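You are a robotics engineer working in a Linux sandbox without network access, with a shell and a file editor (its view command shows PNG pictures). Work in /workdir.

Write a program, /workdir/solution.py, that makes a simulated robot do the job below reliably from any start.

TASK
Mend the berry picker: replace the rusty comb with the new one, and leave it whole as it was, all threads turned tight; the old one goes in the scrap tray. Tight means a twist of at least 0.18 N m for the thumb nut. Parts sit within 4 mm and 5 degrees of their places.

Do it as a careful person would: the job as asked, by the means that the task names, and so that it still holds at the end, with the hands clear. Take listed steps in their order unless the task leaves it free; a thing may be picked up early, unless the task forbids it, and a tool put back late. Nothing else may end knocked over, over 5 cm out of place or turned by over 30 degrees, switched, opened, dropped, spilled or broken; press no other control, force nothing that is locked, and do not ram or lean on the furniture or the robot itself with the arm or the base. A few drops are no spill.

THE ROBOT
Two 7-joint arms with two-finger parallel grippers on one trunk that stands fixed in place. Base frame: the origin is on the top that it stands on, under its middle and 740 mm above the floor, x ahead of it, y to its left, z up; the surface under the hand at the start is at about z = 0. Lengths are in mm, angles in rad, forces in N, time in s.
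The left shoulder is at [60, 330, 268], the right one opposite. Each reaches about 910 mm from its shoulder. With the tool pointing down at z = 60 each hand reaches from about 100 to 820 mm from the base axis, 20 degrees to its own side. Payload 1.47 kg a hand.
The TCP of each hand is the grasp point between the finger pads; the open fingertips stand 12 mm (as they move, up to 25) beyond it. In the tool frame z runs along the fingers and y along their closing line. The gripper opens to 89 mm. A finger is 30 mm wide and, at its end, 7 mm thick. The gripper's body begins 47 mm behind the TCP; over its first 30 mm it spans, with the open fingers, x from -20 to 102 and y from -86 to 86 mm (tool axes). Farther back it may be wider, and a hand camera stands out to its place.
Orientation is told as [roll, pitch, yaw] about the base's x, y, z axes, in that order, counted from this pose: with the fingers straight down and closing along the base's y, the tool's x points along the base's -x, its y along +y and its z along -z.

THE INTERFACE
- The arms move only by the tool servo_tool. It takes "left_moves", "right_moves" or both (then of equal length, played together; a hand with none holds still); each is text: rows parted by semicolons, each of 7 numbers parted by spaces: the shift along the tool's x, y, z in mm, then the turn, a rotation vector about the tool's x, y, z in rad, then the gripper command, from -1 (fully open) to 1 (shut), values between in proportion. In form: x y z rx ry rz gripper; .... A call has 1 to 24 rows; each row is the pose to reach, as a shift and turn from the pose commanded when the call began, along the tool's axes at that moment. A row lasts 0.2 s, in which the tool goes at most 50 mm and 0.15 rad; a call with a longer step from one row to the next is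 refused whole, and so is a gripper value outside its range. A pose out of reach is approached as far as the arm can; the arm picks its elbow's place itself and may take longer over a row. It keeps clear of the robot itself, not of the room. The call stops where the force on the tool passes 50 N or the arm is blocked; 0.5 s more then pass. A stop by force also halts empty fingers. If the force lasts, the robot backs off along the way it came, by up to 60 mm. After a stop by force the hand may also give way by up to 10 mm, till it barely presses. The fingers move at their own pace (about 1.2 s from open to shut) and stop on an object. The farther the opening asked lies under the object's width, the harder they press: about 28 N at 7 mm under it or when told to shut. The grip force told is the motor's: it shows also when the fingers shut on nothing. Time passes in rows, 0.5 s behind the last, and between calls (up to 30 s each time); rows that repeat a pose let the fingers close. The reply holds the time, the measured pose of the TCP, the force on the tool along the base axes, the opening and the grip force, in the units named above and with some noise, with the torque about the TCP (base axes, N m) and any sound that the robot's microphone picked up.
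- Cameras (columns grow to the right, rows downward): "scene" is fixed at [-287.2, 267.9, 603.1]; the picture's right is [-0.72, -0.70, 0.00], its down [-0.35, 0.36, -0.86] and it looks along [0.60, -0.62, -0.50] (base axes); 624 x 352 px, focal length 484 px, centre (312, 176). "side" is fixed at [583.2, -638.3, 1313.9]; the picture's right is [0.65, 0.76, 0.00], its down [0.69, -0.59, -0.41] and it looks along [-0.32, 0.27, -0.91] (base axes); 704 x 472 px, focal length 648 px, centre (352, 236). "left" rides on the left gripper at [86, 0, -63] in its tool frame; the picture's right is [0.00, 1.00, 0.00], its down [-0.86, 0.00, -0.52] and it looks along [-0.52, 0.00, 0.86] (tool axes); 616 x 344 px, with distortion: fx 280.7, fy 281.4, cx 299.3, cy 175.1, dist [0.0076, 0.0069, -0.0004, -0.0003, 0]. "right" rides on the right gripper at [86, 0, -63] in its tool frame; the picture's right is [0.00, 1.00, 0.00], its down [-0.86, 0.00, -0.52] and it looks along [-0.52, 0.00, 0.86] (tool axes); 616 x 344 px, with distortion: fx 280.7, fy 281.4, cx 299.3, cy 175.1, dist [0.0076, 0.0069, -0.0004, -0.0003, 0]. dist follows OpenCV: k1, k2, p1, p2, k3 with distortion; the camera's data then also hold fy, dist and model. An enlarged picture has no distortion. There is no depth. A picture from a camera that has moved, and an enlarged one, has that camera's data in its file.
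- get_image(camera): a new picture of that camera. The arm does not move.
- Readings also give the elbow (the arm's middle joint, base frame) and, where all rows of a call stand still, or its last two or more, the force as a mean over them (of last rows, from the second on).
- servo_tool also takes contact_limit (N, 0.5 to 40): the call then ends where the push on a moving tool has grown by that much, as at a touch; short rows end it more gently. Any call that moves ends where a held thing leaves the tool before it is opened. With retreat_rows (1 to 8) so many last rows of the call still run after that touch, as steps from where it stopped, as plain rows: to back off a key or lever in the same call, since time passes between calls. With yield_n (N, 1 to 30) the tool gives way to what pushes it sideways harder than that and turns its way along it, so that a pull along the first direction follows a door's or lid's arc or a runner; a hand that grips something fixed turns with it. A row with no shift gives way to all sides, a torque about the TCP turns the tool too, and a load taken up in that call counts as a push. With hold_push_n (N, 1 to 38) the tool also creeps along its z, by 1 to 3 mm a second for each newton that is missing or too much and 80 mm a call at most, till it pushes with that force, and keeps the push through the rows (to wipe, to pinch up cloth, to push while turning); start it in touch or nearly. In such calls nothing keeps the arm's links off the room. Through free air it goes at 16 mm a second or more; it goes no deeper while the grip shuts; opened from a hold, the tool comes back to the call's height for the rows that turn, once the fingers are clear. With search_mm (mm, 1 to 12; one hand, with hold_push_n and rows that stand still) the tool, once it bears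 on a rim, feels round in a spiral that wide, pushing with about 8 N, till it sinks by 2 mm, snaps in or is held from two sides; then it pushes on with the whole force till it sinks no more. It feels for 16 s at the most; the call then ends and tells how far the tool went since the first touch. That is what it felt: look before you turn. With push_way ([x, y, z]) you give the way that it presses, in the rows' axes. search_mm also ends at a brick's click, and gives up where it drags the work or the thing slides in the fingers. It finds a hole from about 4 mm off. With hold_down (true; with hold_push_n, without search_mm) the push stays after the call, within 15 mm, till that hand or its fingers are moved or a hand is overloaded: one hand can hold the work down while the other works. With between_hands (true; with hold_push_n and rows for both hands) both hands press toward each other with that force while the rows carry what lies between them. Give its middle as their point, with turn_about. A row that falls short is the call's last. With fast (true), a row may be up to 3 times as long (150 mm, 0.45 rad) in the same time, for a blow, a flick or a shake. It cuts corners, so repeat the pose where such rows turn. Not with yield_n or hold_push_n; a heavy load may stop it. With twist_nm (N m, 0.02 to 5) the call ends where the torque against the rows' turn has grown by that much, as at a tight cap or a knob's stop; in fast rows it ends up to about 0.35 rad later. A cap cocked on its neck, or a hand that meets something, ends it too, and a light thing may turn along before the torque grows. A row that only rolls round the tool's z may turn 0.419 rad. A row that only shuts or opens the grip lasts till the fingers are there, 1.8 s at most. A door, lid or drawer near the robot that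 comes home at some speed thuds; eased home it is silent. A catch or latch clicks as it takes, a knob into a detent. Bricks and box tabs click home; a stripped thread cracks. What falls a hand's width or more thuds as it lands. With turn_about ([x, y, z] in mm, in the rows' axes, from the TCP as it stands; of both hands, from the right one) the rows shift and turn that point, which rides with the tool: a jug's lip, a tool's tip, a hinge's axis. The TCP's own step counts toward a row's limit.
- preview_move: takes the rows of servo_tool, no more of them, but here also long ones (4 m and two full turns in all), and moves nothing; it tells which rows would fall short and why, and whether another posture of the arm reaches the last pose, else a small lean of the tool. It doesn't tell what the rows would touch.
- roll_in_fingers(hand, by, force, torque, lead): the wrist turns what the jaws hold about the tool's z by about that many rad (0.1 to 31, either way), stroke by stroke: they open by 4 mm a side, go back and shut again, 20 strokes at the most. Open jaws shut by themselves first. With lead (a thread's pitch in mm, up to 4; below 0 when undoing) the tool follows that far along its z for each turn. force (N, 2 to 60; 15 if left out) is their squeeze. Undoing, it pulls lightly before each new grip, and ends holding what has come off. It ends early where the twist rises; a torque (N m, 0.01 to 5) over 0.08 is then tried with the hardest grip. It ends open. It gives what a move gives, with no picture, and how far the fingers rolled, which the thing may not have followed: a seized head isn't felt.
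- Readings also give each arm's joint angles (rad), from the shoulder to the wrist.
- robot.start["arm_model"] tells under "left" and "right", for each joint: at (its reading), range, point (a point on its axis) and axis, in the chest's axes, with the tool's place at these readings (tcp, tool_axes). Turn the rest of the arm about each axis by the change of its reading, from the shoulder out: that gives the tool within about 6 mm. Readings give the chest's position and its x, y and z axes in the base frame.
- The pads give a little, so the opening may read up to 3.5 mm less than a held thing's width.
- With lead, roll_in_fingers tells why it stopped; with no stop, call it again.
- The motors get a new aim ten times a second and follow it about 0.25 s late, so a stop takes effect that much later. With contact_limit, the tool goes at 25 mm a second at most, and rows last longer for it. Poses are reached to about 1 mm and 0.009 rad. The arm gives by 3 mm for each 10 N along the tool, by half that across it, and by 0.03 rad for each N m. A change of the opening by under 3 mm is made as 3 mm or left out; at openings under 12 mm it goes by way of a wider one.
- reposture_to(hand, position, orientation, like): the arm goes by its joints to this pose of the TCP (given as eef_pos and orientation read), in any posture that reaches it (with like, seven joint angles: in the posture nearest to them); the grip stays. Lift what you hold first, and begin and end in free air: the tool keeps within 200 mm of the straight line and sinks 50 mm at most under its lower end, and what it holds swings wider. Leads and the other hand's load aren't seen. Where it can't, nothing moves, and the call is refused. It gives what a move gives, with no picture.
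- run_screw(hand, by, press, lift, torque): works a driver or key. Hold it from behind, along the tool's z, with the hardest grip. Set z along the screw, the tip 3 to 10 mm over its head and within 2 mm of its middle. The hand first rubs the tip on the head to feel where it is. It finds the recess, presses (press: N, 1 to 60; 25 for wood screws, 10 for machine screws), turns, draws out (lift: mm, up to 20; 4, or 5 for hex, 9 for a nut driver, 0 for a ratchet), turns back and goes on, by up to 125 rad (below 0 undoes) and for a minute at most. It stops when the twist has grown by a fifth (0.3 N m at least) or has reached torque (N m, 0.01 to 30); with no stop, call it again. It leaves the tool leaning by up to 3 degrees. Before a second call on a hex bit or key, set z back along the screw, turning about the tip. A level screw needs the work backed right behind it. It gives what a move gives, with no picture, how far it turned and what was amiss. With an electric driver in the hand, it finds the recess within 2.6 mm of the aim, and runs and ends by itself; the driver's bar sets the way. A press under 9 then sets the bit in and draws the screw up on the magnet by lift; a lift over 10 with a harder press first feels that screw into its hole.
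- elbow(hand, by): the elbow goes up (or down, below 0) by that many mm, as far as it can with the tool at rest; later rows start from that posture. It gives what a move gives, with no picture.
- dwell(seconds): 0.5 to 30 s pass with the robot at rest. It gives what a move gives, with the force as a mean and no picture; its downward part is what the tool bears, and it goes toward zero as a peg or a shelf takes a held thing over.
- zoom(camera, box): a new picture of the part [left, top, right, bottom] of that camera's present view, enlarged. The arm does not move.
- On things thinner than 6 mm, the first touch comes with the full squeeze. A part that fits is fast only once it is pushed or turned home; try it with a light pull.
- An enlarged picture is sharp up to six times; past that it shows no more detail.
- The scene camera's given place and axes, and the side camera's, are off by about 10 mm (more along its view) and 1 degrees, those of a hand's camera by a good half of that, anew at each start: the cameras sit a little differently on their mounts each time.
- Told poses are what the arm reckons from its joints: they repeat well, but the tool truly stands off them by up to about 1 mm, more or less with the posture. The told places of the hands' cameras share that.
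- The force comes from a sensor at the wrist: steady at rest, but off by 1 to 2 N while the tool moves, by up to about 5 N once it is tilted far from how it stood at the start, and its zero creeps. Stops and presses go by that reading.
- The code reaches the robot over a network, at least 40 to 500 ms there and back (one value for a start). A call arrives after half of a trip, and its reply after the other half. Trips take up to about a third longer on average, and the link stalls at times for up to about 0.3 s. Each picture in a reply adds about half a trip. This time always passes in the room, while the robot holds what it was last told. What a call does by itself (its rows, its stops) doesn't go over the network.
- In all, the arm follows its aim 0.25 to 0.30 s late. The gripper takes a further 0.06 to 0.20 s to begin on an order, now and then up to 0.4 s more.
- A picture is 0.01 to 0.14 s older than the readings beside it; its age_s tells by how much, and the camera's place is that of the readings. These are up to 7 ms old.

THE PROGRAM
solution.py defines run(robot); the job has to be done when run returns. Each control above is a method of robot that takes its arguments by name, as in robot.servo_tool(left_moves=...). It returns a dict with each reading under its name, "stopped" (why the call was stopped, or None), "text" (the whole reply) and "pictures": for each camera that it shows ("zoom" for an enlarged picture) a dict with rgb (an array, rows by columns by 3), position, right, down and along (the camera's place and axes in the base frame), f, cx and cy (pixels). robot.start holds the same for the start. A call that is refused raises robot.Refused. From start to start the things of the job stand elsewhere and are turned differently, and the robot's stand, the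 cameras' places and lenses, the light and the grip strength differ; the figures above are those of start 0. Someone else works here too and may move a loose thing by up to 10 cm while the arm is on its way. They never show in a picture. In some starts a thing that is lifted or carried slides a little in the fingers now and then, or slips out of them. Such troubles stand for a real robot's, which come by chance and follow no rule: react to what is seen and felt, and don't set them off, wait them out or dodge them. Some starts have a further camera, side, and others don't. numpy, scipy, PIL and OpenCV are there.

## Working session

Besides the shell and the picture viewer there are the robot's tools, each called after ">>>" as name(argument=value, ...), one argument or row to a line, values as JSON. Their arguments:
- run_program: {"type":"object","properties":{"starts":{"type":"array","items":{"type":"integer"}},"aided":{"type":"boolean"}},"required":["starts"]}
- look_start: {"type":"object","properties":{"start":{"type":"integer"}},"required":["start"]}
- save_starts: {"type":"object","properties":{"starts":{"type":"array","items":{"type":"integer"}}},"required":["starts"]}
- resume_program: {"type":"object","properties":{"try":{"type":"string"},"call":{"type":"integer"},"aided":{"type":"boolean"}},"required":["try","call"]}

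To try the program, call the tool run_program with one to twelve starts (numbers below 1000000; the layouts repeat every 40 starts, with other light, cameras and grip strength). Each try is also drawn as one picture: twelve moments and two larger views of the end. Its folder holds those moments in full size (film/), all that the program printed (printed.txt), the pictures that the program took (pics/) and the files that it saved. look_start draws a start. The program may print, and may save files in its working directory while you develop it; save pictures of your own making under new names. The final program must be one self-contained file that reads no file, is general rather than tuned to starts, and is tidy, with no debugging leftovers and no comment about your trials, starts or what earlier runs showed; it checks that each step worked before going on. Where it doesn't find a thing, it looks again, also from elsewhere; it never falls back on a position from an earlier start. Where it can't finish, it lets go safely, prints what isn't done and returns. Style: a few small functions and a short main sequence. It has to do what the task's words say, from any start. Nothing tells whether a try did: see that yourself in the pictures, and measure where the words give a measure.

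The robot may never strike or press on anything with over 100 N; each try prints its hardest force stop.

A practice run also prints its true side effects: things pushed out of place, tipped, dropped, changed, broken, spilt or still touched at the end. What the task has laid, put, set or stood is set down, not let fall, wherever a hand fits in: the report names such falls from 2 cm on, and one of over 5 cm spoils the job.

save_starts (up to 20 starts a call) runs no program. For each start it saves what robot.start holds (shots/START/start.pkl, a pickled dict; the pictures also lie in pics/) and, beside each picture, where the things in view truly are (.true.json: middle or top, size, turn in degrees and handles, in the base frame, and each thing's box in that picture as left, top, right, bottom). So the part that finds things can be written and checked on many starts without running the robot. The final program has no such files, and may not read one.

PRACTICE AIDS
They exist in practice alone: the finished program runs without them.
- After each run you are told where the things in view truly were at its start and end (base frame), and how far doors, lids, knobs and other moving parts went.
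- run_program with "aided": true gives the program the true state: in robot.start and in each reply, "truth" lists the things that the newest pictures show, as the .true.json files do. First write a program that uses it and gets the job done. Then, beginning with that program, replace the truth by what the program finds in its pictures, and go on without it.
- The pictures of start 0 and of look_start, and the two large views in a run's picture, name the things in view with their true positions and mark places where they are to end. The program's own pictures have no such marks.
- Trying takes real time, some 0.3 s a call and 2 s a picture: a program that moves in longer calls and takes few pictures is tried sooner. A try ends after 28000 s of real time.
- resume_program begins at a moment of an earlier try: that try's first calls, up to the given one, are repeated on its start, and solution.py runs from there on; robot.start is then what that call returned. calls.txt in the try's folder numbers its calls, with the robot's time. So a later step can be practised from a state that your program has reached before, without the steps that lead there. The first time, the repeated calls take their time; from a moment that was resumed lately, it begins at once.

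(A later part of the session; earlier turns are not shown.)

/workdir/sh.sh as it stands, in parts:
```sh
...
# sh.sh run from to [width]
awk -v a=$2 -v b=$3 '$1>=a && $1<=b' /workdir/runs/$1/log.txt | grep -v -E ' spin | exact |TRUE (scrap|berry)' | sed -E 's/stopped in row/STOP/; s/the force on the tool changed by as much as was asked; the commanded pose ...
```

```bash
cd /workdir; grep -v preview runs/037_start204/log.txt | grep -v -E 'TRUE (scrap|berry|picker|new|rusty)' | cut -c1-230 | head -70; grep TROUBLE runs/037_start204/log.txt | cut -c1-200
```

```text
   1  478.1      TRUE thumb nut (320.0, 26.0, 9.0) 37.0 180
   1  478.1      TRUE thumb nut (430.0, -420.0, 9.0) -96.0 0
  27  508.0   holes studs 0.55 [[0.57, 0.28], [0.53, 0.28]] [[-0.25, 3.25], [-0.62, 4.88]] 90.38
  27  508.0   holes studs 0.53 [[0.54, 0.27], [0.52, 0.26]] [[0.25, 2.62], [-0.12, 4.88]] 89.75
  27  508.0   holes studs 0.48 [[0.44, 0.27], [0.54, 0.25]] [[-3.75, -1.38], [-3.5, 0.88]] 89.75
  27  508.0   holes studs 0.45 [[0.38, 0.34], [0.49, 0.29]] None None
  27  508.0   holes studs 0.45 [[0.41, 0.29], [0.46, 0.25]] None None
  27  508.0   holes studs 0.50 [[0.51, 0.25], [0.51, 0.25]] [[-0.75, -2.88], [-0.62, -0.25]] 89.38
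  27  508.0   holes studs 0.45 [[0.48, 0.28], [0.45, 0.3]] None None
  27  508.0   holes studs 0.45 [[0.43, 0.26], [0.4, 0.26]] None None
  27  508.0   holes studs 0.45 [[0.39, 0.26], [0.42, 0.25]] None None
  27  508.0   holes studs 0.45 [[0.38, 0.31], [0.4, 0.25]] None None
  27  508.0   holes studs 0.45 [[0.31, 0.29], [0.37, 0.26]] None None
  27  508.0   holes studs 0.45 [[0.37, 0.29], [0.42, 0.41]] None None
  27  508.0   holes studs 0.58 [[0.61, 0.27], [0.55, 0.28]] [[-2.0, 5.25], [-2.25, 3.12]] 94.13
  27  508.0   holes studs 0.57 [[0.6, 0.27], [0.57, 0.25]] [[-1.75, 5.38], [-2.0, 2.38]] 95.0
  27  508.0   holes studs 0.54 [[0.49, 0.27], [0.6, 0.32]] [[-3.88, 0.12], [-3.62, -1.88]] 94.0
  27  508.0   holes studs 0.48 [[0.42, 0.28], [0.55, 0.3]] [[-3.62, -1.38], [-3.5, -2.75]] 93.38
  27  508.0   holes studs 0.51 [[0.49, 0.28], [0.54, 0.25]] [[2.88, -1.0], [2.88, -3.0]] 94.0
  27  508.0   holes studs 0.59 [[0.61, 0.24], [0.6, 0.28]] [[0.88, -0.12], [0.88, -3.12]] 95.0
  27  508.0   holes studs 0.45 [[0.4, 0.29], [0.36, 0.35]] None None
  27  508.0   holes studs 0.45 [[0.4, 0.28], [0.38, 0.29]] None None
  27  508.0   holes studs 0.45 [[0.36, 0.26], [0.4, 0.24]] None None
  27  508.0   holes studs 0.45 [[0.39, 0.29], [0.35, 0.25]] None None
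  27  508.0   holes studs 0.45 [[0.33, 0.28], [0.32, 0.27]] None None
  27  508.0   holes studs 0.45 [[0.39, 0.32], [0.46, 0.32]] None None
  27  508.0   holes studs 0.49 [[0.58, 0.26], [0.52, 0.28]] [[-3.75, 7.12], [-4.0, 1.5]] 97.63
  27  508.0   holes studs 0.45 [[0.53, 0.26], [0.51, 0.25]] None None
  27  508.0   holes studs 0.47 [[0.51, 0.26], [0.57, 0.25]] [[-3.88, 1.62], [-3.75, -4.5]] 98.13
  27  508.0   holes studs 0.45 [[0.45, 0.25], [0.54, 0.3]] [[-3.75, -2.25], [-3.62, -6.75]] 96.5
  27  508.0   holes studs 0.47 [[0.51, 0.28], [0.55, 0.24]] [[7.0, 0.62], [7.0, -4.88]] 97.5
  27  508.0   holes studs 0.46 [[0.57, 0.3], [0.57, 0.28]] [[2.38, 2.62], [2.5, -5.88]] 100.5
  27  508.0   holes studs 0.45 [[0.39, 0.29], [0.35, 0.33]] None None
  27  508.0   holes studs 0.45 [[0.37, 0.32], [0.37, 0.29]] None None
  27  508.0   holes studs 0.45 [[0.33, 0.26], [0.4, 0.26]] None None
  27  508.0   holes studs 0.45 [[0.38, 0.28], [0.33, 0.27]] None None
  27  508.0   holes studs 0.45 [[0.35, 0.26], [0.34, 0.3]] None None
  27  508.0   holes studs 0.45 [[0.38, 0.35], [0.51, 0.32]] None None
  27  508.0   holes studs 0.45 [[0.49, 0.24], [0.43, 0.26]] None None
  27  508.0   holes studs 0.45 [[0.48, 0.24], [0.47, 0.25]] None None
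  27  508.0   holes studs 0.45 [[0.48, 0.25], [0.48, 0.28]] None None
  27  508.0   holes studs 0.45 [[0.46, 0.24], [0.49, 0.29]] None None
  27  508.0   holes studs 0.45 [[0.46, 0.29], [0.51, 0.25]] None None
  27  508.0   holes studs 0.45 [[0.47, 0.24], [0.46, 0.22]] None None
  27  508.0   holes studs 0.58 [[0.61, 0.27], [0.55, 0.28]] [[-2.0, 5.25], [-2.25, 3.12]] 94.13
  27  508.0   holes studs 0.57 [[0.6, 0.27], [0.57, 0.25]] [[-1.75, 5.38], [-2.0, 2.38]] 95.0
  27  508.0   holes studs 0.54 [[0.49, 0.27], [0.6, 0.32]] [[-3.88, 0.12], [-3.62, -1.88]] 94.0
  27  508.0   holes studs 0.48 [[0.42, 0.28], [0.55, 0.3]] [[-3.62, -1.38], [-3.5, -2.75]] 93.38
  27  508.0   holes studs 0.51 [[0.49, 0.28], [0.54, 0.25]] [[2.88, -1.0], [2.88, -3.0]] 94.0
  27  508.0   holes studs 0.59 [[0.61, 0.24], [0.6, 0.28]] [[0.88, -0.12], [0.88, -3.12]] 95.0
  27  508.0   fix 6 [-1.73 -1.03 -4.94] [-9.1 -7.   4.8] worst [0.37 0.38 0.44] [310.94 296.46  97.13 310.28 204.28  96.86]
  27  508.0   holes studs 0.54 [[0.57, 0.22], [0.51, 0.28]] [[0.5, 0.12], [0.25, 0.0]] 92.32
  27  508.0   holes studs 0.55 [[0.56, 0.22], [0.53, 0.25]] [[0.12, 0.25], [0.0, 0.12]] 92.31
  27  508.0   holes studs 0.52 [[0.47, 0.22], [0.57, 0.17]] [[-0.25, -0.25], [-0.12, -0.38]] 92.31
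  27  508.0   holes studs 0.44 [[0.39, 0.2], [0.5, 0.22]] [[0.0, -0.25], [0.12, 0.0]] 91.94
  27  508.0   holes studs 0.46 [[0.43, 0.28], [0.49, 0.18]] [[0.0, -0.12], [0.0, 0.0]] 92.06
  27  508.0   holes studs 0.57 [[0.56, 0.2], [0.58, 0.18]] [[0.0, 0.25], [0.0, 0.25]] 92.19
  27  508.0   fix 6 [-1.71 -1.08 -5.01] [-9.4 -7.7  6. ] worst [0.38 0.4  0.42] [311.05 296.4   97.18 310.27 204.28  96.82]
  27  508.0 cal True [310.66 250.34   3.13]
  43  535.3   holes studs 0.47 [[0.5, 0.29], [0.45, 0.24]] [[0.0, 0.62], [-0.12, 1.38]] 91.25
  44  535.3   way thumb nut 3.77 0
  46  540.0   feel 190.0 True [280.1, 99.8, 189.3] [0.0, 0.009, -2.513] F[0.2, 0.9, 0.6] T[-0.14, 0.05, 0.01] w47.6 g0.1 
  48  541.1   holes thumb nut 0.45 [[0.16, 0.15]] None None
  53  546.0   lookout thumb nut [(0.98, [321.0, 30.0, 0.0], 0.0), (0.82, [96.0, -267.0, 0.0], 0.0), (0.82, [123.0, 339.0, 0.0], 0.0), (0.76, [135.0, 276.0, 0.0], 0.0)]
  54  546.0   way thumb nut 1.88 0
  56  551.0   feel 190.0 True [320.7, 29.5, 190.4] [0.005, 0.003, 1.88] F[0.3, 0.4, 0.4] T[-0.06, 0.06, 0.01] w48.4 g0.1 
  58  552.1   holes thumb nut 0.78 [[0.78, 0.22]] [[0.0, -2.62]] 0.0
  60  558.5   feel 78.0 True [320.4, 28.1, 77.9] [-0.002, 0.0, 1.883] F[0.3, 0.9, 0.2] T[-0.13, 0.07, 0.0] w48.4 g0.1 
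  62  559.6   holes thumb nut 0.77 [[0.77, 0.23]] [[0.38, -0.88]] 0.0
  62  559.6   rise thumb nut 0.0 -3.0
 144  686.4   TROUBLE the right hand did not get to [ 358. -157.   57.] [358.2, -196.6, 56.8] [0.004, 1.049, -1.567] F[0.6, -0.3, 0.3] T[-0.01, 0.04, 0.08] w0.0 g23.4 
 220  803.6   TROUBLE the thumb nut has slipped out [357.5, -227.9, 190.4] [-0.002, 0.002, -1.565] F[0.4, 0.2, 0.5] T[-0.02, 0.06, 0.0] w0.0 g22.8 
 540 1064.9   TROUBLE the thumb nut is not within the right hand's reach [334.4, -227.2, 289.6] [0.0, 0.295, -3.138] F[0.4, 0.4, -0.1] T[-0.09, 0.08, 0.0] w88.3 g0.1 
 799 1309.3   TROUBLE the thumb nut is not within the left hand's reach [330.2, -227.1, 290.1] [-0.002, 0.297, 3.136] F[0.8, -0.3, 0.4] T[0.04, 0.15, 0.04] w88.3 g0.0 
1034 1552.5   TROUBLE the thumb nut is not within the right hand's reach [333.9, -227.1, 291.0] [0.0, 0.3, 3.14] F[0.1, 0.7, 0.6] T[-0.12, 0.07, -0.02] w88.3 g0.1 
1228 1711.6   TROUBLE the thumb nut is not within the left hand's reach [334.2, -226.5, 292.3] [0.0, 0.3, -3.142] F[0.5, -0.1, 0.0] T[0.0, 0.07, 0.02] w88.3 g0.0 
```

```bash
cd /workdir; awk '$1>=62 && $1<=262' runs/037_start204/log.txt | grep -v -E 'TRUE (scrap|berry|picker|new|rusty)|preview' | sed -E 's/stopped in row/STOP/; s/the force on the tool changed by as much as was asked; the commanded pose now lies.*//; s/, / /g' | cut -c1-230; ls runs/037_start204/pics | head -80 | tr '\n' ' '
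```

```text
  62  559.6   holes thumb nut 0.77 [[0.77 0.23]] [[0.38 -0.88]] 0.0
  62  559.6   rise thumb nut 0.0 -3.0
  66  563.9   exact [ 0.08 -0.04  0.  ] [ 0. -0. -0.]
  67  567.0   feel 28.0 True [320.7 28.4 27.7] [-0.002 0.0 1.882] F[0.7 0.2 0.2] T[-0.02 0.12 0.0] w43.5 g0.0 
  68  568.6      TRUE thumb nut (320.0 27.0 9.0) 37.0 180
  68  568.6   grasp thumb nut [320.7 28.3 27.6] [-0.002 0.0 1.883] F[0.8 0.2 0.4] T[-0.03 0.15 0.01] w27.2 g27.5 
  69  570.6      TRUE thumb nut (321.0 27.0 171.0) 37.0 179
  72  572.9   holes thumb nut 0.78 [[0.78 0.24]] [[1.38 -1.62]] 0.0
  72  572.9   in hand thumb nut [[1.97 -0.81 -0.01]] [321.7 28.2 189.9] [0.003 -0.005 1.883] F[0.2 0.4 -0.1] T[-0.05 0.04 0.0] w27.2 g28.2 
  73  578.2      TRUE thumb nut (310.0 204.0 171.0) -161.0 180
  74  579.3      TRUE thumb nut (310.0 203.0 171.0) -161.0 180
  76  580.4   holes thumb nut 0.71 [[0.71 0.28]] [[0.0 1.0]] 0.0
  76  580.4   in hand thumb nut [[1.0 -0.01 -0.0]] [310.8 203.0 189.4] [0.001 -0.004 -1.583] F[0.2 0.4 0.0] T[-0.05 0.04 -0.01] w27.2 g27.8 
  77  581.7      TRUE thumb nut (310.0 203.0 116.0) -160.0 180
  78  582.6      TRUE thumb nut (310.0 204.0 109.0) -160.0 180
  79  583.7      TRUE thumb nut (310.0 203.0 110.0) -160.0 180
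  79  583.7   exact [-0.04  0.67  0.42] [-0.   -0.    0.01]
  80  584.6      TRUE thumb nut (310.0 203.0 109.0) -161.0 180
  81  585.7      TRUE thumb nut (310.0 202.0 109.0) -161.0 180
  81  585.7   exact [-0.04 -0.63 -0.18] [ 0.01  0.   -0.  ]
  83  587.7   exact [ 0.26  0.47 -0.28] [-0. -0. -0.]
  84  590.1      TRUE thumb nut (310.0 203.0 101.0) -161.0 180
  84  590.1   feel 119.6 True [310.5 202.6 120.0] [0.003 0.0 -1.581] F[0.6 0.4 -0.4] T[-0.06 0.1 0.01] w27.2 g27.5 
  85  592.2      TRUE thumb nut (310.0 203.0 94.0) -161.0 180
  85  592.2   feel 112.1 True [310.7 202.9 112.4] [0.003 0.0 -1.581] F[0.4 0.6 0.2] T[-0.08 0.08 0.0] w27.2 g28.2 
  85  592.2   over -5.683764179943864
  86  593.6   feel 127.1 True [310.6 202.8 127.5] [0.004 0.0 -1.583] F[0.6 0.0 -0.1] T[0.0 0.1 0.0] w27.2 g27.7 
  87  594.9      TRUE thumb nut (310.0 203.0 172.0) -161.0 180
  90  597.2   holes thumb nut 0.71 [[0.71 0.28]] [[-0.12 0.0]] 0.0
  90  597.2   in hand thumb nut [[-0.0 -0.12 0.0]] [311.0 203.1 190.3] [0.0 -0.004 -1.583] F[0.2 0.1 -0.1] T[-0.01 0.04 0.01] w27.2 g28.3 
  91  598.8      TRUE thumb nut (310.0 203.0 281.0) -161.0 180
  92  602.5      TRUE thumb nut (333.0 -101.0 362.0) 109.0 163
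  93  603.6      TRUE thumb nut (333.0 -100.0 361.0) 109.0 163
  96  606.8      TRUE thumb nut (333.0 -300.0 361.0) 109.0 163
  97  607.9      TRUE thumb nut (333.0 -300.0 360.0) 109.0 163
 100  611.2      TRUE thumb nut (333.0 -500.0 361.0) 109.0 163
 101  612.3      TRUE thumb nut (333.0 -499.0 361.0) 109.0 163
 102  612.3   lane [ 357. -177.] 66.61080993352356
 103  617.4      TRUE thumb nut (357.0 -181.0 175.0) -158.0 179
 106  619.7   holes thumb nut 0.70 [[0.7 0.25]] [[0.12 -6.62]] 0.0
 106  619.7   in hand thumb nut [[-6.62 0.14 -0.01]] [357.8 -179.5 190.2] [0.0 0.002 -1.573] F[0.2 0.9 -0.1] T[-0.13 0.05 0.0] w26.7 g28.2 
 107  625.4      TRUE thumb nut (358.0 -181.0 81.0) -158.0 179
 108  629.0      TRUE thumb nut (358.0 -181.0 23.0) -158.0 179
 108  629.0   feel 38.0 True [358.9 -179.1 38.5] [0.0 0.002 -1.573] F[0.1 0.6 0.1] T[-0.08 0.04 0.01] w26.7 g27.8 
 109  632.5      TRUE thumb nut (358.0 -181.0 10.0) -158.0 179
 109  632.5   feel 22.0 True [358.7 -179.2 25.2] [0.0 0.002 -1.573] F[-1.4 -0.3 5.8] T[-0.13 0.15 0.0] w26.7 g27.8 
 110  634.1      TRUE thumb nut (358.0 -181.0 9.0) -157.0 180
 112  636.8   feel 190.0 True [357.2 -177.0 190.5] [0.0 0.002 -1.573] F[0.7 0.5 0.3] T[-0.07 0.12 0.0] w37.2 g0.0 
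 114  638.0   holes thumb nut 0.75 [[0.75 0.21]] [[1.62 -2.88]] 0.0
 116  644.3   feel 78.0 True [359.0 -179.8 77.6] [0.005 -0.005 -1.564] F[0.5 0.8 0.3] T[-0.11 0.09 0.0] w36.8 g0.0 
 118  645.4   holes thumb nut 0.77 [[0.77 0.21]] [[-0.5 1.12]] 0.0
 118  645.4   rise thumb nut 0.0 -3.5
 121  650.3   exact [-0.08 -0.45  0.51] [-0.  0.  0.]
 123  652.3   exact [ 0.32  0.15 -0.49] [-0.  0.  0.]
 124  656.9   feel 27.0 True [357.9 -196.2 27.6] [-0.004 1.045 -1.574] F[0.9 -0.8 0.6] T[-0.04 0.07 0.12] w48.0 g0.1 
 125  658.6      TRUE thumb nut (358.0 -181.0 9.0) -158.0 180
 126  658.6    joints [0.375 0.34 -0.518 2.627 1.384 1.243 -2.934] [200.0 -303.0 529.1]
 127  658.6   tip [358.0 -196.2 27.7] [-0.004 1.045 -1.574] F[0.9 -0.8 0.6] T[-0.02 0.07 0.12] w26.7 g27.4 
 128  660.0      TRUE thumb nut (358.0 -181.0 38.0) -158.0 180
 129  663.1      TRUE thumb nut (357.0 -176.0 43.0) 180.0 90
 130  664.2      TRUE thumb nut (357.0 -177.0 43.0) 180.0 90
 130  664.2   exact [-0.08  0.11  0.75] [ 0.01  0.   -0.  ]
 131  669.2      TRUE thumb nut (357.0 -176.0 15.0) 180.0 90
 131  669.2   stop right [358.2 -156.4 29.1] [-0.001 -0.518 -1.574] F[0.8 0.8 0.4] T[-0.1 0.18 -0.06] w26.7 g28.0 STOP 21 (right hand): 
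 132  670.3   feel 27.2 False [358.2 -156.4 29.1] [-0.001 -0.518 -1.574] F[0.7 1.1 0.3] T[-0.14 0.16 -0.06] w26.7 g28.3 
 133  671.8      TRUE thumb nut (357.0 -176.0 13.0) 180.0 90
 134  671.8    joints [0.6 0.248 0.129 2.389 -0.511 0.942 -0.44] [157.1 -254.9 539.1]
 134  671.8   tip [358.2 -156.4 29.1] [-0.001 -0.518 -1.574] F[1.2 1.0 -0.4] T[-0.12 0.21 -0.08] w48.0 g0.1 
 137  677.0   exact [ 0.32 -0.25 -0.19] [ 0. -0.  0.]
 138  681.7   feel 27.0 True [358.3 -196.4 26.8] [0.002 1.049 -1.57] F[0.4 -0.8 0.2] T[0.03 0.04 0.07] w48.0 g0.0 
 139  683.3      TRUE thumb nut (358.0 -176.0 13.0) 180.0 90
 140  683.3    joints [0.325 0.337 -0.471 2.625 1.377 1.232 -2.937] [201.0 -308.0 529.1]
 141  683.3   tip [358.4 -196.4 26.9] [0.004 1.049 -1.567] F[0.9 -0.5 0.6] T[-0.01 0.05 0.08] w26.7 g27.7 
 142  684.8      TRUE thumb nut (354.0 -128.0 17.0) -168.0 116
 143  685.3      TRUE thumb nut (355.0 -111.0 9.0) -149.0 180
 143  685.3   stop right [358.1 -196.6 56.9] [0.004 1.049 -1.567] F[0.8 -0.2 0.3] T[-0.03 0.07 0.1] w0.0 g18.1 STOP 1 (right hand): the held thing left the tool; the commanded pose is now the measured one
 144  686.4   TROUBLE the right hand did not get to [ 358. -157.   57.] [358.2 -196.6 56.8] [0.004 1.049 -1.567] F[0.6 -0.3 0.3] T[-0.01 0.04 0.08] w0.0 g23.4 
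 146  688.3    joints [0.335 0.201 -0.496 2.663 1.304 1.204 -2.84] [166.0 -318.8 546.0]
 151  696.9   on studs thumb nut [(0.94 [43.86 -238.34 -3.13]) (0.83 [100.86 67.66 -3.13]) (0.79 [-154.14 73.66 -3.13]) (0.79 [100.86 -34.34 -3.13])]
 155  701.4   holes studs 0.51 [[0.49 0.27] [0.53 0.27]] [[-0.62 -0.38] [-0.38 -0.88]] 92.5
 156  701.4   way thumb nut 0.0 0
 158  707.7   feel 190.0 True [358.8 -181.5 191.4] [0.0 0.007 -3.14] F[0.4 0.7 0.3] T[-0.09 0.06 -0.01] w48.4 g0.0 
 160  708.8   holes thumb nut 0.45 [[0.16 0.16]] None None
 165  713.1   lookout thumb nut [(0.98 [357.0 -111.0 0.0] 0.0) (0.84 [288.0 132.0 0.0] 0.0) (0.83 [438.0 165.0 0.0] 0.0) (0.82 [201.0 -549.0 0.0] 0.0)]
 166  713.1   way thumb nut 2.51 0
 168  717.6   feel 190.0 True [357.0 -111.3 189.5] [0.0 0.002 2.511] F[0.1 0.1 0.0] T[0.0 0.02 0.0] w48.4 g0.3 
 170  718.7   holes thumb nut 0.78 [[0.78 0.2]] [[-1.0 1.5]] 0.0
 172  725.1   feel 78.0 True [356.1 -109.7 78.8] [0.0 0.0 2.51] F[0.3 0.9 0.1] T[-0.11 0.04 0.01] w48.4 g0.0 
 174  726.2   holes thumb nut 0.80 [[0.8 0.24]] [[0.62 0.12]] 0.0
 174  726.2   rise thumb nut 0.0 -1.5
 178  730.5   exact [-0.43 -0.12  0.  ] [0.   0.   0.01]
 179  733.6   feel 28.0 True [356.6 -109.3 28.3] [0.0 0.0 2.52] F[0.7 0.6 0.1] T[-0.07 0.11 0.0] w42.4 g0.1 
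 180  735.2      TRUE thumb nut (355.0 -110.0 9.0) -148.0 180
 180  735.2   grasp thumb nut [356.5 -109.4 27.9] [0.0 0.0 2.52] F[0.9 0.4 -0.1] T[-0.03 0.13 0.0] w26.7 g27.8 
 181  737.1      TRUE thumb nut (355.0 -109.0 171.0) -148.0 180
 184  739.4   holes thumb nut 0.81 [[0.81 0.25]] [[0.38 1.0]] 0.0
 184  739.4   in hand thumb nut [[-0.28 -1.03 0.0]] [356.4 -109.4 189.7] [0.0 0.0 2.52] F[0.8 1.0 -0.1] T[-0.12 0.13 0.0] w26.7 g27.9 
 185  744.5      TRUE thumb nut (312.0 203.0 168.0) -23.0 180
 186  745.6      TRUE thumb nut (312.0 203.0 169.0) -23.0 180
 188  746.7   holes thumb nut 0.69 [[0.69 0.27]] [[0.38 0.88]] 0.0
 188  746.7   in hand thumb nut [[0.88 0.37 0.0]] [311.9 205.4 189.0] [0.004 0.0 -1.581] F[0.7 0.5 0.0] T[-0.06 0.1 0.0] w26.7 g27.8 
 189  748.0      TRUE thumb nut (310.0 202.0 115.0) -23.0 180
 190  748.9      TRUE thumb nut (310.0 201.0 108.0) -23.0 180
 191  750.0      TRUE thumb nut (310.0 202.0 109.0) -23.0 180
 191  750.0   exact [-0.36 -0.21  0.7 ] [-0.  0. -0.]
 192  752.0      TRUE thumb nut (310.0 202.0 105.0) -23.0 180
 192  752.0   stop right [310.0 204.7 124.6] [-0.002 -0.003 -1.581] F[0.6 1.7 -0.7] T[0.02 0.1 0.0] w26.7 g27.2 STOP 7 (right hand): 
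 193  753.2   feel 119.5 False [310.2 204.6 125.1] [-0.002 -0.003 -1.581] F[0.7 1.2 -0.1] T[0.02 0.14 0.0] w26.7 g28.3 
 194  771.6      TRUE thumb nut (312.0 205.0 93.0) -22.0 179
 194  771.6   stop right [312.3 206.9 112.7] [-0.009 0.002 -1.569] F[-3.3 1.2 6.8] T[-0.09 0.06 -0.01] w26.7 g27.9 the right tool went since the first touch: [2.1 2.4 0.1]
 195  772.7   search [312.4 206.8 112.7] [-0.009 0.002 -1.569] F[-3.1 1.3 6.8] T[-0.13 0.1 0.0] w26.7 g28.2 
 197  774.7      TRUE thumb nut (313.0 205.0 93.0) -22.0 179
 197  774.7   feel 112.0 True [312.8 206.8 112.8] [-0.011 0.002 -1.569] F[-4.1 -0.1 8.7] T[-0.15 0.18 -0.02] w26.7 g27.9 
 197  774.7   over -5.201604286979659
 198  776.2      TRUE thumb nut (312.0 203.0 102.0) -22.0 179
 198  776.2   feel 127.0 True [312.9 205.7 122.0] [-0.012 -0.002 -1.569] F[-2.4 1.3 -0.9] T[-0.07 0.12 0.0] w26.7 g27.6 
 199  777.4      TRUE thumb nut (313.0 203.0 166.0) -23.0 179
 200  778.6      TRUE thumb nut (314.0 203.0 166.0) -23.0 180
 202  779.7   holes thumb nut 0.69 [[0.69 0.23]] [[-0.12 0.12]] 0.0
 202  779.7   in hand thumb nut [[0.12 -0.13 0.0]] [314.2 205.4 186.3] [-0.007 0.0 -1.571] F[0.7 0.3 -0.2] T[-0.03 0.11 0.0] w26.7 g28.2 
 203  780.8      TRUE thumb nut (314.0 204.0 171.0) -23.0 180
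 204  782.2      TRUE thumb nut (314.0 204.0 280.0) -23.0 179
 205  785.9      TRUE thumb nut (327.0 -101.0 183.0) -112.0 163
 206  787.0      TRUE thumb nut (288.0 -102.0 9.0) -68.0 0
 206  787.0      SOUND ['heard: thud']
 208  787.7   stop right [326.2 -99.3 381.3] [0.002 0.309 -3.138] F[0.8 0.3 0.3] T[-0.06 0.16 -0.02] w0.0 g22.5 STOP 1 (right hand): the held thing left the tool; the commanded pose is now the measured one
 216  796.4   lane [ 357. -228.] 63.63961030678928
 220  803.6   holes thumb nut 0.42 [[0.25 0.24]] None None
 220  803.6   TROUBLE the thumb nut has slipped out [357.5 -227.9 190.4] [-0.002 0.002 -1.565] F[0.4 0.2 0.5] T[-0.02 0.06 0.0] w0.0 g22.8 
 226  812.4   on studs thumb nut [(0.81 [104.23 -33.72 -3.13]) (0.79 [-153.77 74.28 -3.13]) (0.79 [101.23 65.28 -3.13]) (0.78 [-204.77 86.28 -3.13])]
 230  817.0   holes studs 0.47 [[0.49 0.33] [0.45 0.25]] [[1.25 0.75] [1.62 1.5]] 91.25
 231  817.0   way thumb nut 0.63 0
 233  823.1   feel 190.0 True [358.4 -226.8 188.3] [-0.003 0.0 -2.505] F[0.9 0.7 0.7] T[-0.11 0.12 -0.01] w48.4 g0.2 
 235  824.2   holes thumb nut 0.45 [[0.19 0.19]] None None
 240  829.2   lookout thumb nut [(0.81 [288.0 138.0 0.0] 0.0) (0.78 [204.0 -579.0 0.0] 0.0) (0.78 [96.0 -543.0 0.0] 0.0) (0.77 [456.0 6.0 0.0] 0.0)]
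 241  829.2   way thumb nut 2.51 0
 243  834.5   feel 190.0 True [289.3 138.6 190.4] [0.003 0.0 2.513] F[0.9 0.5 0.4] T[-0.06 0.13 0.01] w48.4 g0.0 
 245  835.7   holes thumb nut 0.45 [[0.33 0.32]] None None
 246  836.8   lookout thumb nut [(0.96 [426.0 -390.0 0.0] 50.0) (0.95 [423.0 -378.0 0.0] 75.0) (0.93 [423.0 -363.0 0.0] 100.0) (0.82 [294.0 111.0 0.0] 25.0)]
 247  836.8   way thumb nut 4.71 0
 250  845.4   feel 190.0 True [427.6 -389.4 190.9] [0.002 0.0 -1.573] F[0.7 0.6 0.0] T[-0.08 0.11 0.01] w48.4 g0.1 
 252  846.5   holes thumb nut 0.45 [[0.24 0.24]] None None
 254  847.6   way thumb nut 4.71 0
 257  850.9   feel 213.0 True [422.7 -377.4 212.9] [0.002 0.0 -1.573] F[0.6 0.7 -0.1] T[-0.1 0.1 0.01] w48.4 g0.0 
 259  852.1   holes thumb nut 0.45 [[0.2 0.2]] None None
 261  853.1   way thumb nut 4.71 0
1001_zoom.json 1001_zoom.png 1020_left.json 1020_left.png 1025_zoom.json 1025_zoom.png 1030_left.json 1030_left.png 1047_left.json 1047_left.png 1051_left.json 1051_left.png 1055_left.json 1055_left.png 1073_left.json 1073_left.png 1077_left.json 1077_left.png 1082_left.json 1082_left.png 1093_right.json 1093_right.png 1096_zoom.json 1096_zoom.png 1097_zoom.json 1097_zoom.png 1102_zoom.json 1102_zoom.png 1107_right.json 1107_right.png 1113_zoom.json 1113_zoom.png 1120_zoom.json 1120_zoom.png 1127_zoom.json 1127_zoom.png 1132_right.json 1132_right.png 1137_right.json 1137_right.png 1142_zoom.json 1142_zoom.png 1147_right.json 1147_right.png 1165_zoom.json 1165_zoom.png 1171_zoom.json 1171_zoom.png 1176_right.json 1176_right.png 1181_zoom.json 1181_zoom.png 1199_right.json 1199_right.png 1205_zoom.json 1205_zoom.png 1211_zoom.json 1211_zoom.png 1230_right.json 1230_right.png 1234_right.json 1234_right.png 1239_zoom.json 1239_zoom.png 1245_zoom.json 1245_zoom.png 1250_right.json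 1250_right.png 1255_zoom.json 1255_zoom.png 1261_zoom.json 1261_zoom.png 1266_right.json 1266_right.png 1284_zoom.json 1284_zoom.png 1301_right.json 1301_right.png 1307_zoom.json 1307_zoom.png 
```

```bash
cd /workdir && wc -l src/* && cat src/a_head.py src/b_see.py
```

```text
  124 src/a_head.py
  155 src/b_see.py
  165 src/c_arm.py
  699 src/d_job.py
   83 src/z_debug.py
 1226 total
"""Mends the berry picker: takes it apart, scraps the rusty comb and builds it up with the new one.

Lengths are in mm, angles in rad, forces in N. A part's pose is (x, y, yaw): the point midway
between its holes, and the way from there to its back, that is, away from the tines.
"""
import itertools
from dataclasses import dataclass, replace

import cv2
import numpy as np
from scipy import ndimage
from scipy.optimize import least_squares
from scipy.spatial.transform import Rotation

TURN = 2 * np.pi
DOWN = Rotation.from_matrix(np.diag([-1.0, 1.0, -1.0]))  # the tool at roll = pitch = yaw = 0
SPAN = 92.0           # from stud to stud
CLEAR = 190.0         # height of the TCP at which the fingers pass over everything on the table
LANE = 270.0          # the x along which the hand crosses the table, short of what stands at its far side
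STROKE = TURN / 5     # what a nut is turned by in one grip: two of its ten flats
LEAD = 1.0            # the studs' thread
THREAD = 6.0          # how far a nut runs on it
NOD = 0.09            # the tilt, tines down, at which the sole's back edge passes over the frame
LEAN = 0.06           # the tilt to one side at which one corner of the sole dips into it
SAG = 45.0            # how much lower a part may hang that sits askew in the fingers
FINGER_CORNER = (-15.0, 0.0, 25.0)  # the corner of the fingertips that is away from the camera, in the tool's axes
LEVELS = (0.0, 25.0, 50.0, 75.0, 100.0)  # the heights at which a fallen part is looked for
TRIES = 8
CELL = 3.0            # grid of the table maps
GRID = np.stack(np.meshgrid(np.arange(-30, 660, CELL), np.arange(-720, 720, CELL), indexing="ij"), -1)


class Trouble(Exception):
    """A step did not work out."""


class OutOfReach(Trouble):
    """A loose part is not where the arm can get at it."""


@dataclass(eq=False)
class Part:
    """What a part looks like and how it is held."""
    name: str
    top: float             # height of its holes' rims over its underside
    crown: float = 0.0     # its height where it is held
    rims: tuple = ()       # circles seen at a hole: radius, depth (of a sunk one only the far half shows)
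    patches: tuple = ()    # colour, height(s), from x, to x, from |y|, to |y|
    holes: tuple = (-SPAN / 2, SPAN / 2)
    seat: float = 0.0      # height of its underside on the picker
    aside: float = 0.0     # how far beside the picker's middle it sits
    grip: tuple = (0, 0)   # the TCP when holding it: behind the holes, over its underside
    width: float = 0.0     # between the jaws
    turns: tuple = (0.0,)  # the yaws of the tool, counted from the part's, at which it can be held
    hollow: float = 0.0    # how far over its underside the studs first meet it
    travel: float = 120.0  # height of its underside while it is carried
    middle: float = 0.0    # how far behind the holes its middle lies
    radius: float = 0.0    # what it takes up round its middle
    room: float = 105.0    # the free table that it and the hand need there
    likeness: float = 0.8  # the least match of its patches that is worth a closer look
    spot: np.ndarray = None  # the pose on the table that is kept free for it
    pose: np.ndarray = None
    level: float = 0.0     # the present height of its underside
    mounted: bool = True
    missed: tuple = ()     # the ways to hold it that met with something

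    @property
    def perched(self):
        """Whether it has fallen on top of something, where it may lie aslant."""
        return not self.mounted and self.level > 6

    def rim_points(self, pose=None):
        x, y, yaw = self.pose if pose is None else pose
        return np.array([[*([x, y] + d * heading(yaw + TURN / 4)), self.level + self.top] for d in self.holes])


NEW_COMB = Part("new comb", top=14, crown=14, rims=((4.05, 0),), seat=12, grip=(0, 31), width=32, middle=-42, radius=88,
                turns=(TURN / 4, -TURN / 4), mounted=False,
                patches=(("steel", 14, -13, 13, 0, 58), ("not wires", 14, -13, 13, 0, 58), ("wires", 4, -90, -20, 0, 48),
                         ("not steel", 7, 21, 33, 0, 58), ("not steel", 7, -15, 15, 66, 78)))
OLD_COMB = replace(NEW_COMB, name="rusty comb", mounted=True,
                   patches=(("rust", 14, -13, 13, 0, 58), ("rust", 14, -13, 13, 30, 58), ("brown", 4, -90, -20, 0, 48),
                            ("not rust", 7, 21, 33, 0, 58), ("not rust", 7, -15, 15, 66, 78)))
NUT = Part("thumb nut", top=17, crown=17, rims=((3.3, 0),), holes=(0.0,), seat=84, level=84, grip=(0, 28), width=28,
           turns=tuple(np.arange(10) * TURN / 10), travel=162, radius=28,
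           patches=(("dark", 17, -10, 10, 0, 10), ("not dark", 8, -30, 30, 22, 30),
                    ("not dark", 8, 22, 30, 0, 22), ("not dark", 8, -30, -22, 0, 22)))
NUTS = tuple(replace(NUT, aside=aside) for aside in (-SPAN / 2, SPAN / 2))
HANDLE = Part("handle", top=10, crown=64, rims=((4.0, 0),), seat=74, grip=(30, 72), width=22, middle=47, radius=88, room=92,
              patches=(("wood", 10, -10, 10, 20, 60), ("wood", 64, -8, 100, 0, 9),
                       ("not wood", 5, -30, -20, 20, 60), ("not wood", 5, 20, 30, 35, 60)))
HOOD = Part("hood", top=62, crown=78, rims=((4.3, 0), (4.2, 2)), seat=12, grip=(42, 89), width=14, hollow=60,
            middle=45, radius=95, room=100,
            patches=(("red", (0, 62), -13, 102, 0, 61), ("not red", (0, 62), -16, 105, 67, 79),
                     ("not red", (0, 62), -31, -19, 0, 64), ("not red", (0, 62), 108, 120, 0, 64)))
PICKER = Part("picker", top=101, crown=138, rims=NUT.rims, grip=(25, 146), width=22, turns=(TURN / 2,), travel=24, middle=45,
              patches=(("dark", 101, -9, 9, 37, 55), ("red", 74, 25, 100, 30, 60), ("wood", 138, -8, 100, 0, 9)))
STUDS = Part("studs", top=97, rims=((2.0, 0), (3.0, 1)))
TRAY = Part("scrap tray", top=4, holes=(), likeness=0.85,
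            patches=(("dark", 12, -76, 76, 64, 76), ("dark", 12, 68, 80, 0, 72), ("dark", 12, -80, -68, 0, 72),
                     ("not table", 12, -70, 70, 0, 66), ("not dark", 12, -85, 85, 90, 102),
                     ("not dark", 12, 95, 107, 0, 80), ("not dark", 12, -107, -95, 0, 80)))


def heading(yaw):
    return np.array([np.cos(yaw), np.sin(yaw)])


def shifted(pose, back, aside=0.0):
    return pose + np.r_[back * heading(pose[2]) + aside * heading(pose[2] + TURN / 4), 0]


def wrap(angle):
    return (angle + np.pi) % TURN - np.pi


def attitude(yaw, pitch=0.0, roll=0.0):
    return Rotation.from_euler("xyz", [roll, pitch, yaw]) * DOWN


def pose_between(holes, yaw):
    """The pose of a part with these holes; a single hole leaves the yaw as it is."""
    across = holes[-1] - holes[0]
    return np.array([*holes.mean(0)[:2], np.arctan2(-across[0], across[1]) if len(holes) > 1 else yaw])


# ---------------------------------------------------------------- seeing

class View:
    """A hand camera's picture. The fix (shift, turn) corrects the camera's told place."""

    def __init__(self, picture, fix):
        told = np.column_stack([picture[key] for key in ("right", "down", "along")])
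        self.picture = picture
        self.axes = told @ Rotation.from_rotvec(fix[3:]).as_matrix()
        self.eye = picture["position"] + told @ fix[:3]
        self.focal = picture["f"]
        self.centre = np.array([picture["cx"], picture["cy"]]) - 0.5

    def pixels(self, points):
        local = (points - self.eye) @ self.axes
        return local[..., :2] / np.maximum(local[..., 2:], 1.0) * self.focal + self.centre

    def plan(self, image, grid, z, border=cv2.BORDER_CONSTANT):
        """The image as it lies on a grid of points (x, y) at height z."""
        where = self.pixels(np.dstack([grid, np.full(grid.shape[:2], z)])).astype(np.float32)
        return cv2.remap(image.astype(np.float32), where, None, cv2.INTER_LINEAR, borderMode=border)


def colours(view):
    """How far each pixel has each of the job's colours, judged against the green of the table."""
    r, g, b = np.log(cv2.GaussianBlur(view.picture["rgb"].astype(np.float32), (0, 0), 0.8) + 10).transpose(2, 0, 1)
    green = g - (r + b) / 2
    table = green > min(0.07, np.percentile(green, 95))
    green, warm, light = (value - np.median(value[table]) for value in (green, r - b, g))

    def band(value, low, high, soft):
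        return np.clip(np.minimum(value - low, high - value) / soft + 0.5, 0, 1)

    maps = {"table": band(green, -0.05, 0.1, 0.03) * band(warm, -0.2, 0.15, 0.05),
            "steel": band(green, -0.3, -0.07, 0.03) * band(warm, -0.3, 0.25, 0.1) * band(light, -0.3, 9, 0.2),
            "dark": band(green, -0.3, -0.07, 0.03) * band(warm, -0.3, 0.2, 0.1) * band(light, -9, 0.25, 0.2),
            "wood": band(green, -0.2, -0.03, 0.03) * band(warm, 0.17, 0.5, 0.1) * band(light, -0.1, 9, 0.2),
            "rust": band(green, -0.33, -0.16, 0.04) * band(warm, 0.5, 9, 0.1),
            "brown": band(green, -0.3, -0.05, 0.04) * band(warm, 0.1, 9, 0.1) * band(light, -9, 0.1, 0.2),
            "red": band(green, -9, -0.33, 0.08)}
    size = 2 * round(4 * view.focal / view.eye[2]) + 1  # a little more than from tine to tine
    grey, small = np.log(view.picture["rgb"].mean(2, dtype=np.float32) + 10), (size, size)
    ripple = ndimage.grey_closing(grey, small) - ndimage.grey_opening(grey, small)
    maps["wires"] = band(ndimage.grey_opening(ripple, (2 * size + 1,) * 2), 0.2, 9, 0.15)
    return {**maps, **{"not " + name: 1 - value for name, value in maps.items()}}


def likely_poses(view, part):
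    """The poses, best first, at which the picture has the part's colour patches."""
    maps, boxes = colours(view), []
    for colour, heights, x0, x1, y0, y1 in part.patches:
        plans = [view.plan(maps[colour], GRID, part.level + z) for z in np.atleast_1d(heights)]
        plan = np.max(plans, 0) if colour.startswith("not") else np.min(plans, 0)
        boxes += [(plan, x0, x1, y0, y1), (plan, x0, x1, -y1, -y0)] if y0 else [(plan, x0, x1, -y1, y1)]
    yaws = np.arange(1 if len(part.holes) == 1 else 48) * TURN / 48
    dx, dy = np.mgrid[-50:51, -50:51] * CELL
    score = np.ones((len(yaws), *GRID.shape[:2]), np.float32)
    for layer, yaw in zip(score, yaws):
        x, y = dx * np.cos(yaw) + dy * np.sin(yaw), dy * np.cos(yaw) - dx * np.sin(yaw)
        for plan, x0, x1, y0, y1 in boxes:
            patch = ((x >= x0) & (x <= x1) & (y >= y0) & (y <= y1)).astype(np.float32)
            layer *= np.maximum(cv2.filter2D(plan, -1, patch / patch.sum(), borderType=cv2.BORDER_CONSTANT), 0)
    score = ndimage.gaussian_filter(score, (0.5, 1, 1), mode="wrap") ** (1 / len(boxes))
    peaks = np.argwhere((score == ndimage.maximum_filter(score, (9, 13, 13), mode="wrap")) & (score > 0.55))
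    return sorted(((score[k, i, j], np.array([*GRID[i, j], yaws[k]])) for k, i, j in peaks), key=lambda p: -p[0])


def best_pose(views, part):
    """The pose at which the views show the part best, or None."""
    found = [match for view in views for match in likely_poses(view, part)[:1] if match[0] > part.likeness]
    return max(found, key=lambda match: match[0])[1] if found else None


def rim_centres(view, point, rims, window, step=0.125):
    """The best (score, centre) of a hole's rims near a point, at the height of that point."""
    span = np.arange(-window - 6, window + 6, step)
    grid = np.stack(np.meshgrid(span, span, indexing="ij"), -1) + point[:2]
    plan = cv2.GaussianBlur(view.plan(view.picture["rgb"], grid, point[2], cv2.BORDER_REPLICATE), (0, 0), 1.5)
    slope = cv2.Sobel(plan, cv2.CV_32F, 0, 1) + 1j * cv2.Sobel(plan, cv2.CV_32F, 1, 0)
    edges = (slope ** 2).sum(2)  # doubled angles: a rim counts whether it is light or dark inside
    strength = np.sqrt(abs(edges)) + 1e-3
    edges /= strength * (cv2.dilate(strength, np.ones((7, 7))) + 2 * np.median(strength))
    slant = complex(*(point - view.eye)[:2]) / (view.eye[2] - point[2])
    dx, dy = np.mgrid[-48:49, -48:49] * step
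    kernel = np.zeros(dx.shape, complex)
    for radius, depth in rims:
        spoke = dx + 1j * dy + depth * slant
        shown = (spoke * slant.conjugate()).real >= 0 if depth else 1
        kernel += shown * np.exp(2j * np.angle(spoke) - 0.5 * ((abs(spoke) - radius) / step) ** 2)
    kernel /= abs(kernel).sum()
    score = cv2.filter2D(edges.real, -1, kernel.real) + cv2.filter2D(edges.imag, -1, kernel.imag)
    peaks = np.argwhere(score == ndimage.maximum_filter(score, 9))
    best = sorted(peaks, key=lambda p: -score[tuple(p)])[:6]
    return [(score[i, j], np.array([*grid[i, j], point[2]])) for i, j in best]


def holes_in(views, part, expected, window, least=0.35):
    """The part's holes, each from its own view and at the height expected, or None."""
    found = [rim_centres(view, point, part.rims, window) for view, point in zip(views, expected)]
    best, holes = least, None
    for choice in itertools.product(*found):
        scores, centres = map(np.array, zip(*choice))
        score = np.prod(np.maximum(scores, 0)) ** (1 / len(scores))
        if len(centres) == 2:
            score -= max(0, abs(np.linalg.norm(centres[1] - centres[0]) - SPAN) - 2) / 60
        if score > best:
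            best, holes = score, centres
    log('  holes', part.name, '%.2f' % best, [[round(float(s), 2) for s, _ in f[:2]] for f in found], None if holes is None else (holes - expected)[:, :2].round(2).tolist(), None if holes is None else round(np.linalg.norm(holes[0] - holes[-1]), 2))  #D
    return holes


def raised(eye, holes, rise):
    """Where holes seen from the eye lie if they are that much higher than was thought."""
    return holes + (eye - holes) * rise / (eye[2] - holes[:, 2:])


def rise_of(sightings):
    """How much higher holes must lie for their sightings (eye, holes) to agree with each other and the span."""
    def misfit(rise):
        seen = np.array([raised(eye, holes, rise) for eye, holes in sightings])
        spans = np.linalg.norm(np.diff(seen, axis=1), axis=2)
        return (np.diff(seen, axis=0) ** 2).sum() + ((spans - SPAN) ** 2).sum() + 1e-6 * rise ** 2

    return min(np.arange(-100, 101) / 4, key=misfit)


def sightings_in(shots, fix, mark, pair, window, least=0.35):
    """The (picture, pixel) of both of a pair of holes, for each shot that shows them."""
    sightings = []
    for views in ([View(picture, fix) for picture in shot] for shot in shots):
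        holes = holes_in(views, mark, pair, window, least)
        if holes is not None:
            sightings.append([(view.picture, view.pixels(hole)) for view, hole in zip(views, holes)])
    return sightings


def camera_fix(sightings, guess):
    """The fix that makes all sightings (picture, pixel) of a pair of holes agree, and that pair."""
    def errors(x):
        fix, pair = x[:6], x[6:].reshape(2, 3)
        misses = []
        for sighting in sightings:
            for (picture, pixel), point in zip(sighting, pair):
                view = View(picture, fix)
                misses += list((view.pixels(point) - pixel) * np.linalg.norm(point - view.eye) / view.focal)
        return np.r_[np.array(misses) / 0.15, (np.linalg.norm(pair[1] - pair[0]) - SPAN) / 0.2,
                     (pair - guess)[:, 2] / 0.5, fix[:3] / [6, 6, 12], fix[3:] / 0.012]

    x = np.r_[np.zeros(6), guess.ravel()]
    for loss in ("linear", "soft_l1", "cauchy"):
        x = least_squares(errors, x, x_scale="jac", loss=loss, f_scale=2).x
    log('  fix', len(sightings), x[:3].round(2), (x[3:6] * 1000).round(1), 'worst', (np.sort(abs(errors(x)[:4 * len(sightings)]))[-3:] * .15).round(2), x[6:].round(2))  #D
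    return x[:6], x[6:].reshape(2, 3)
```

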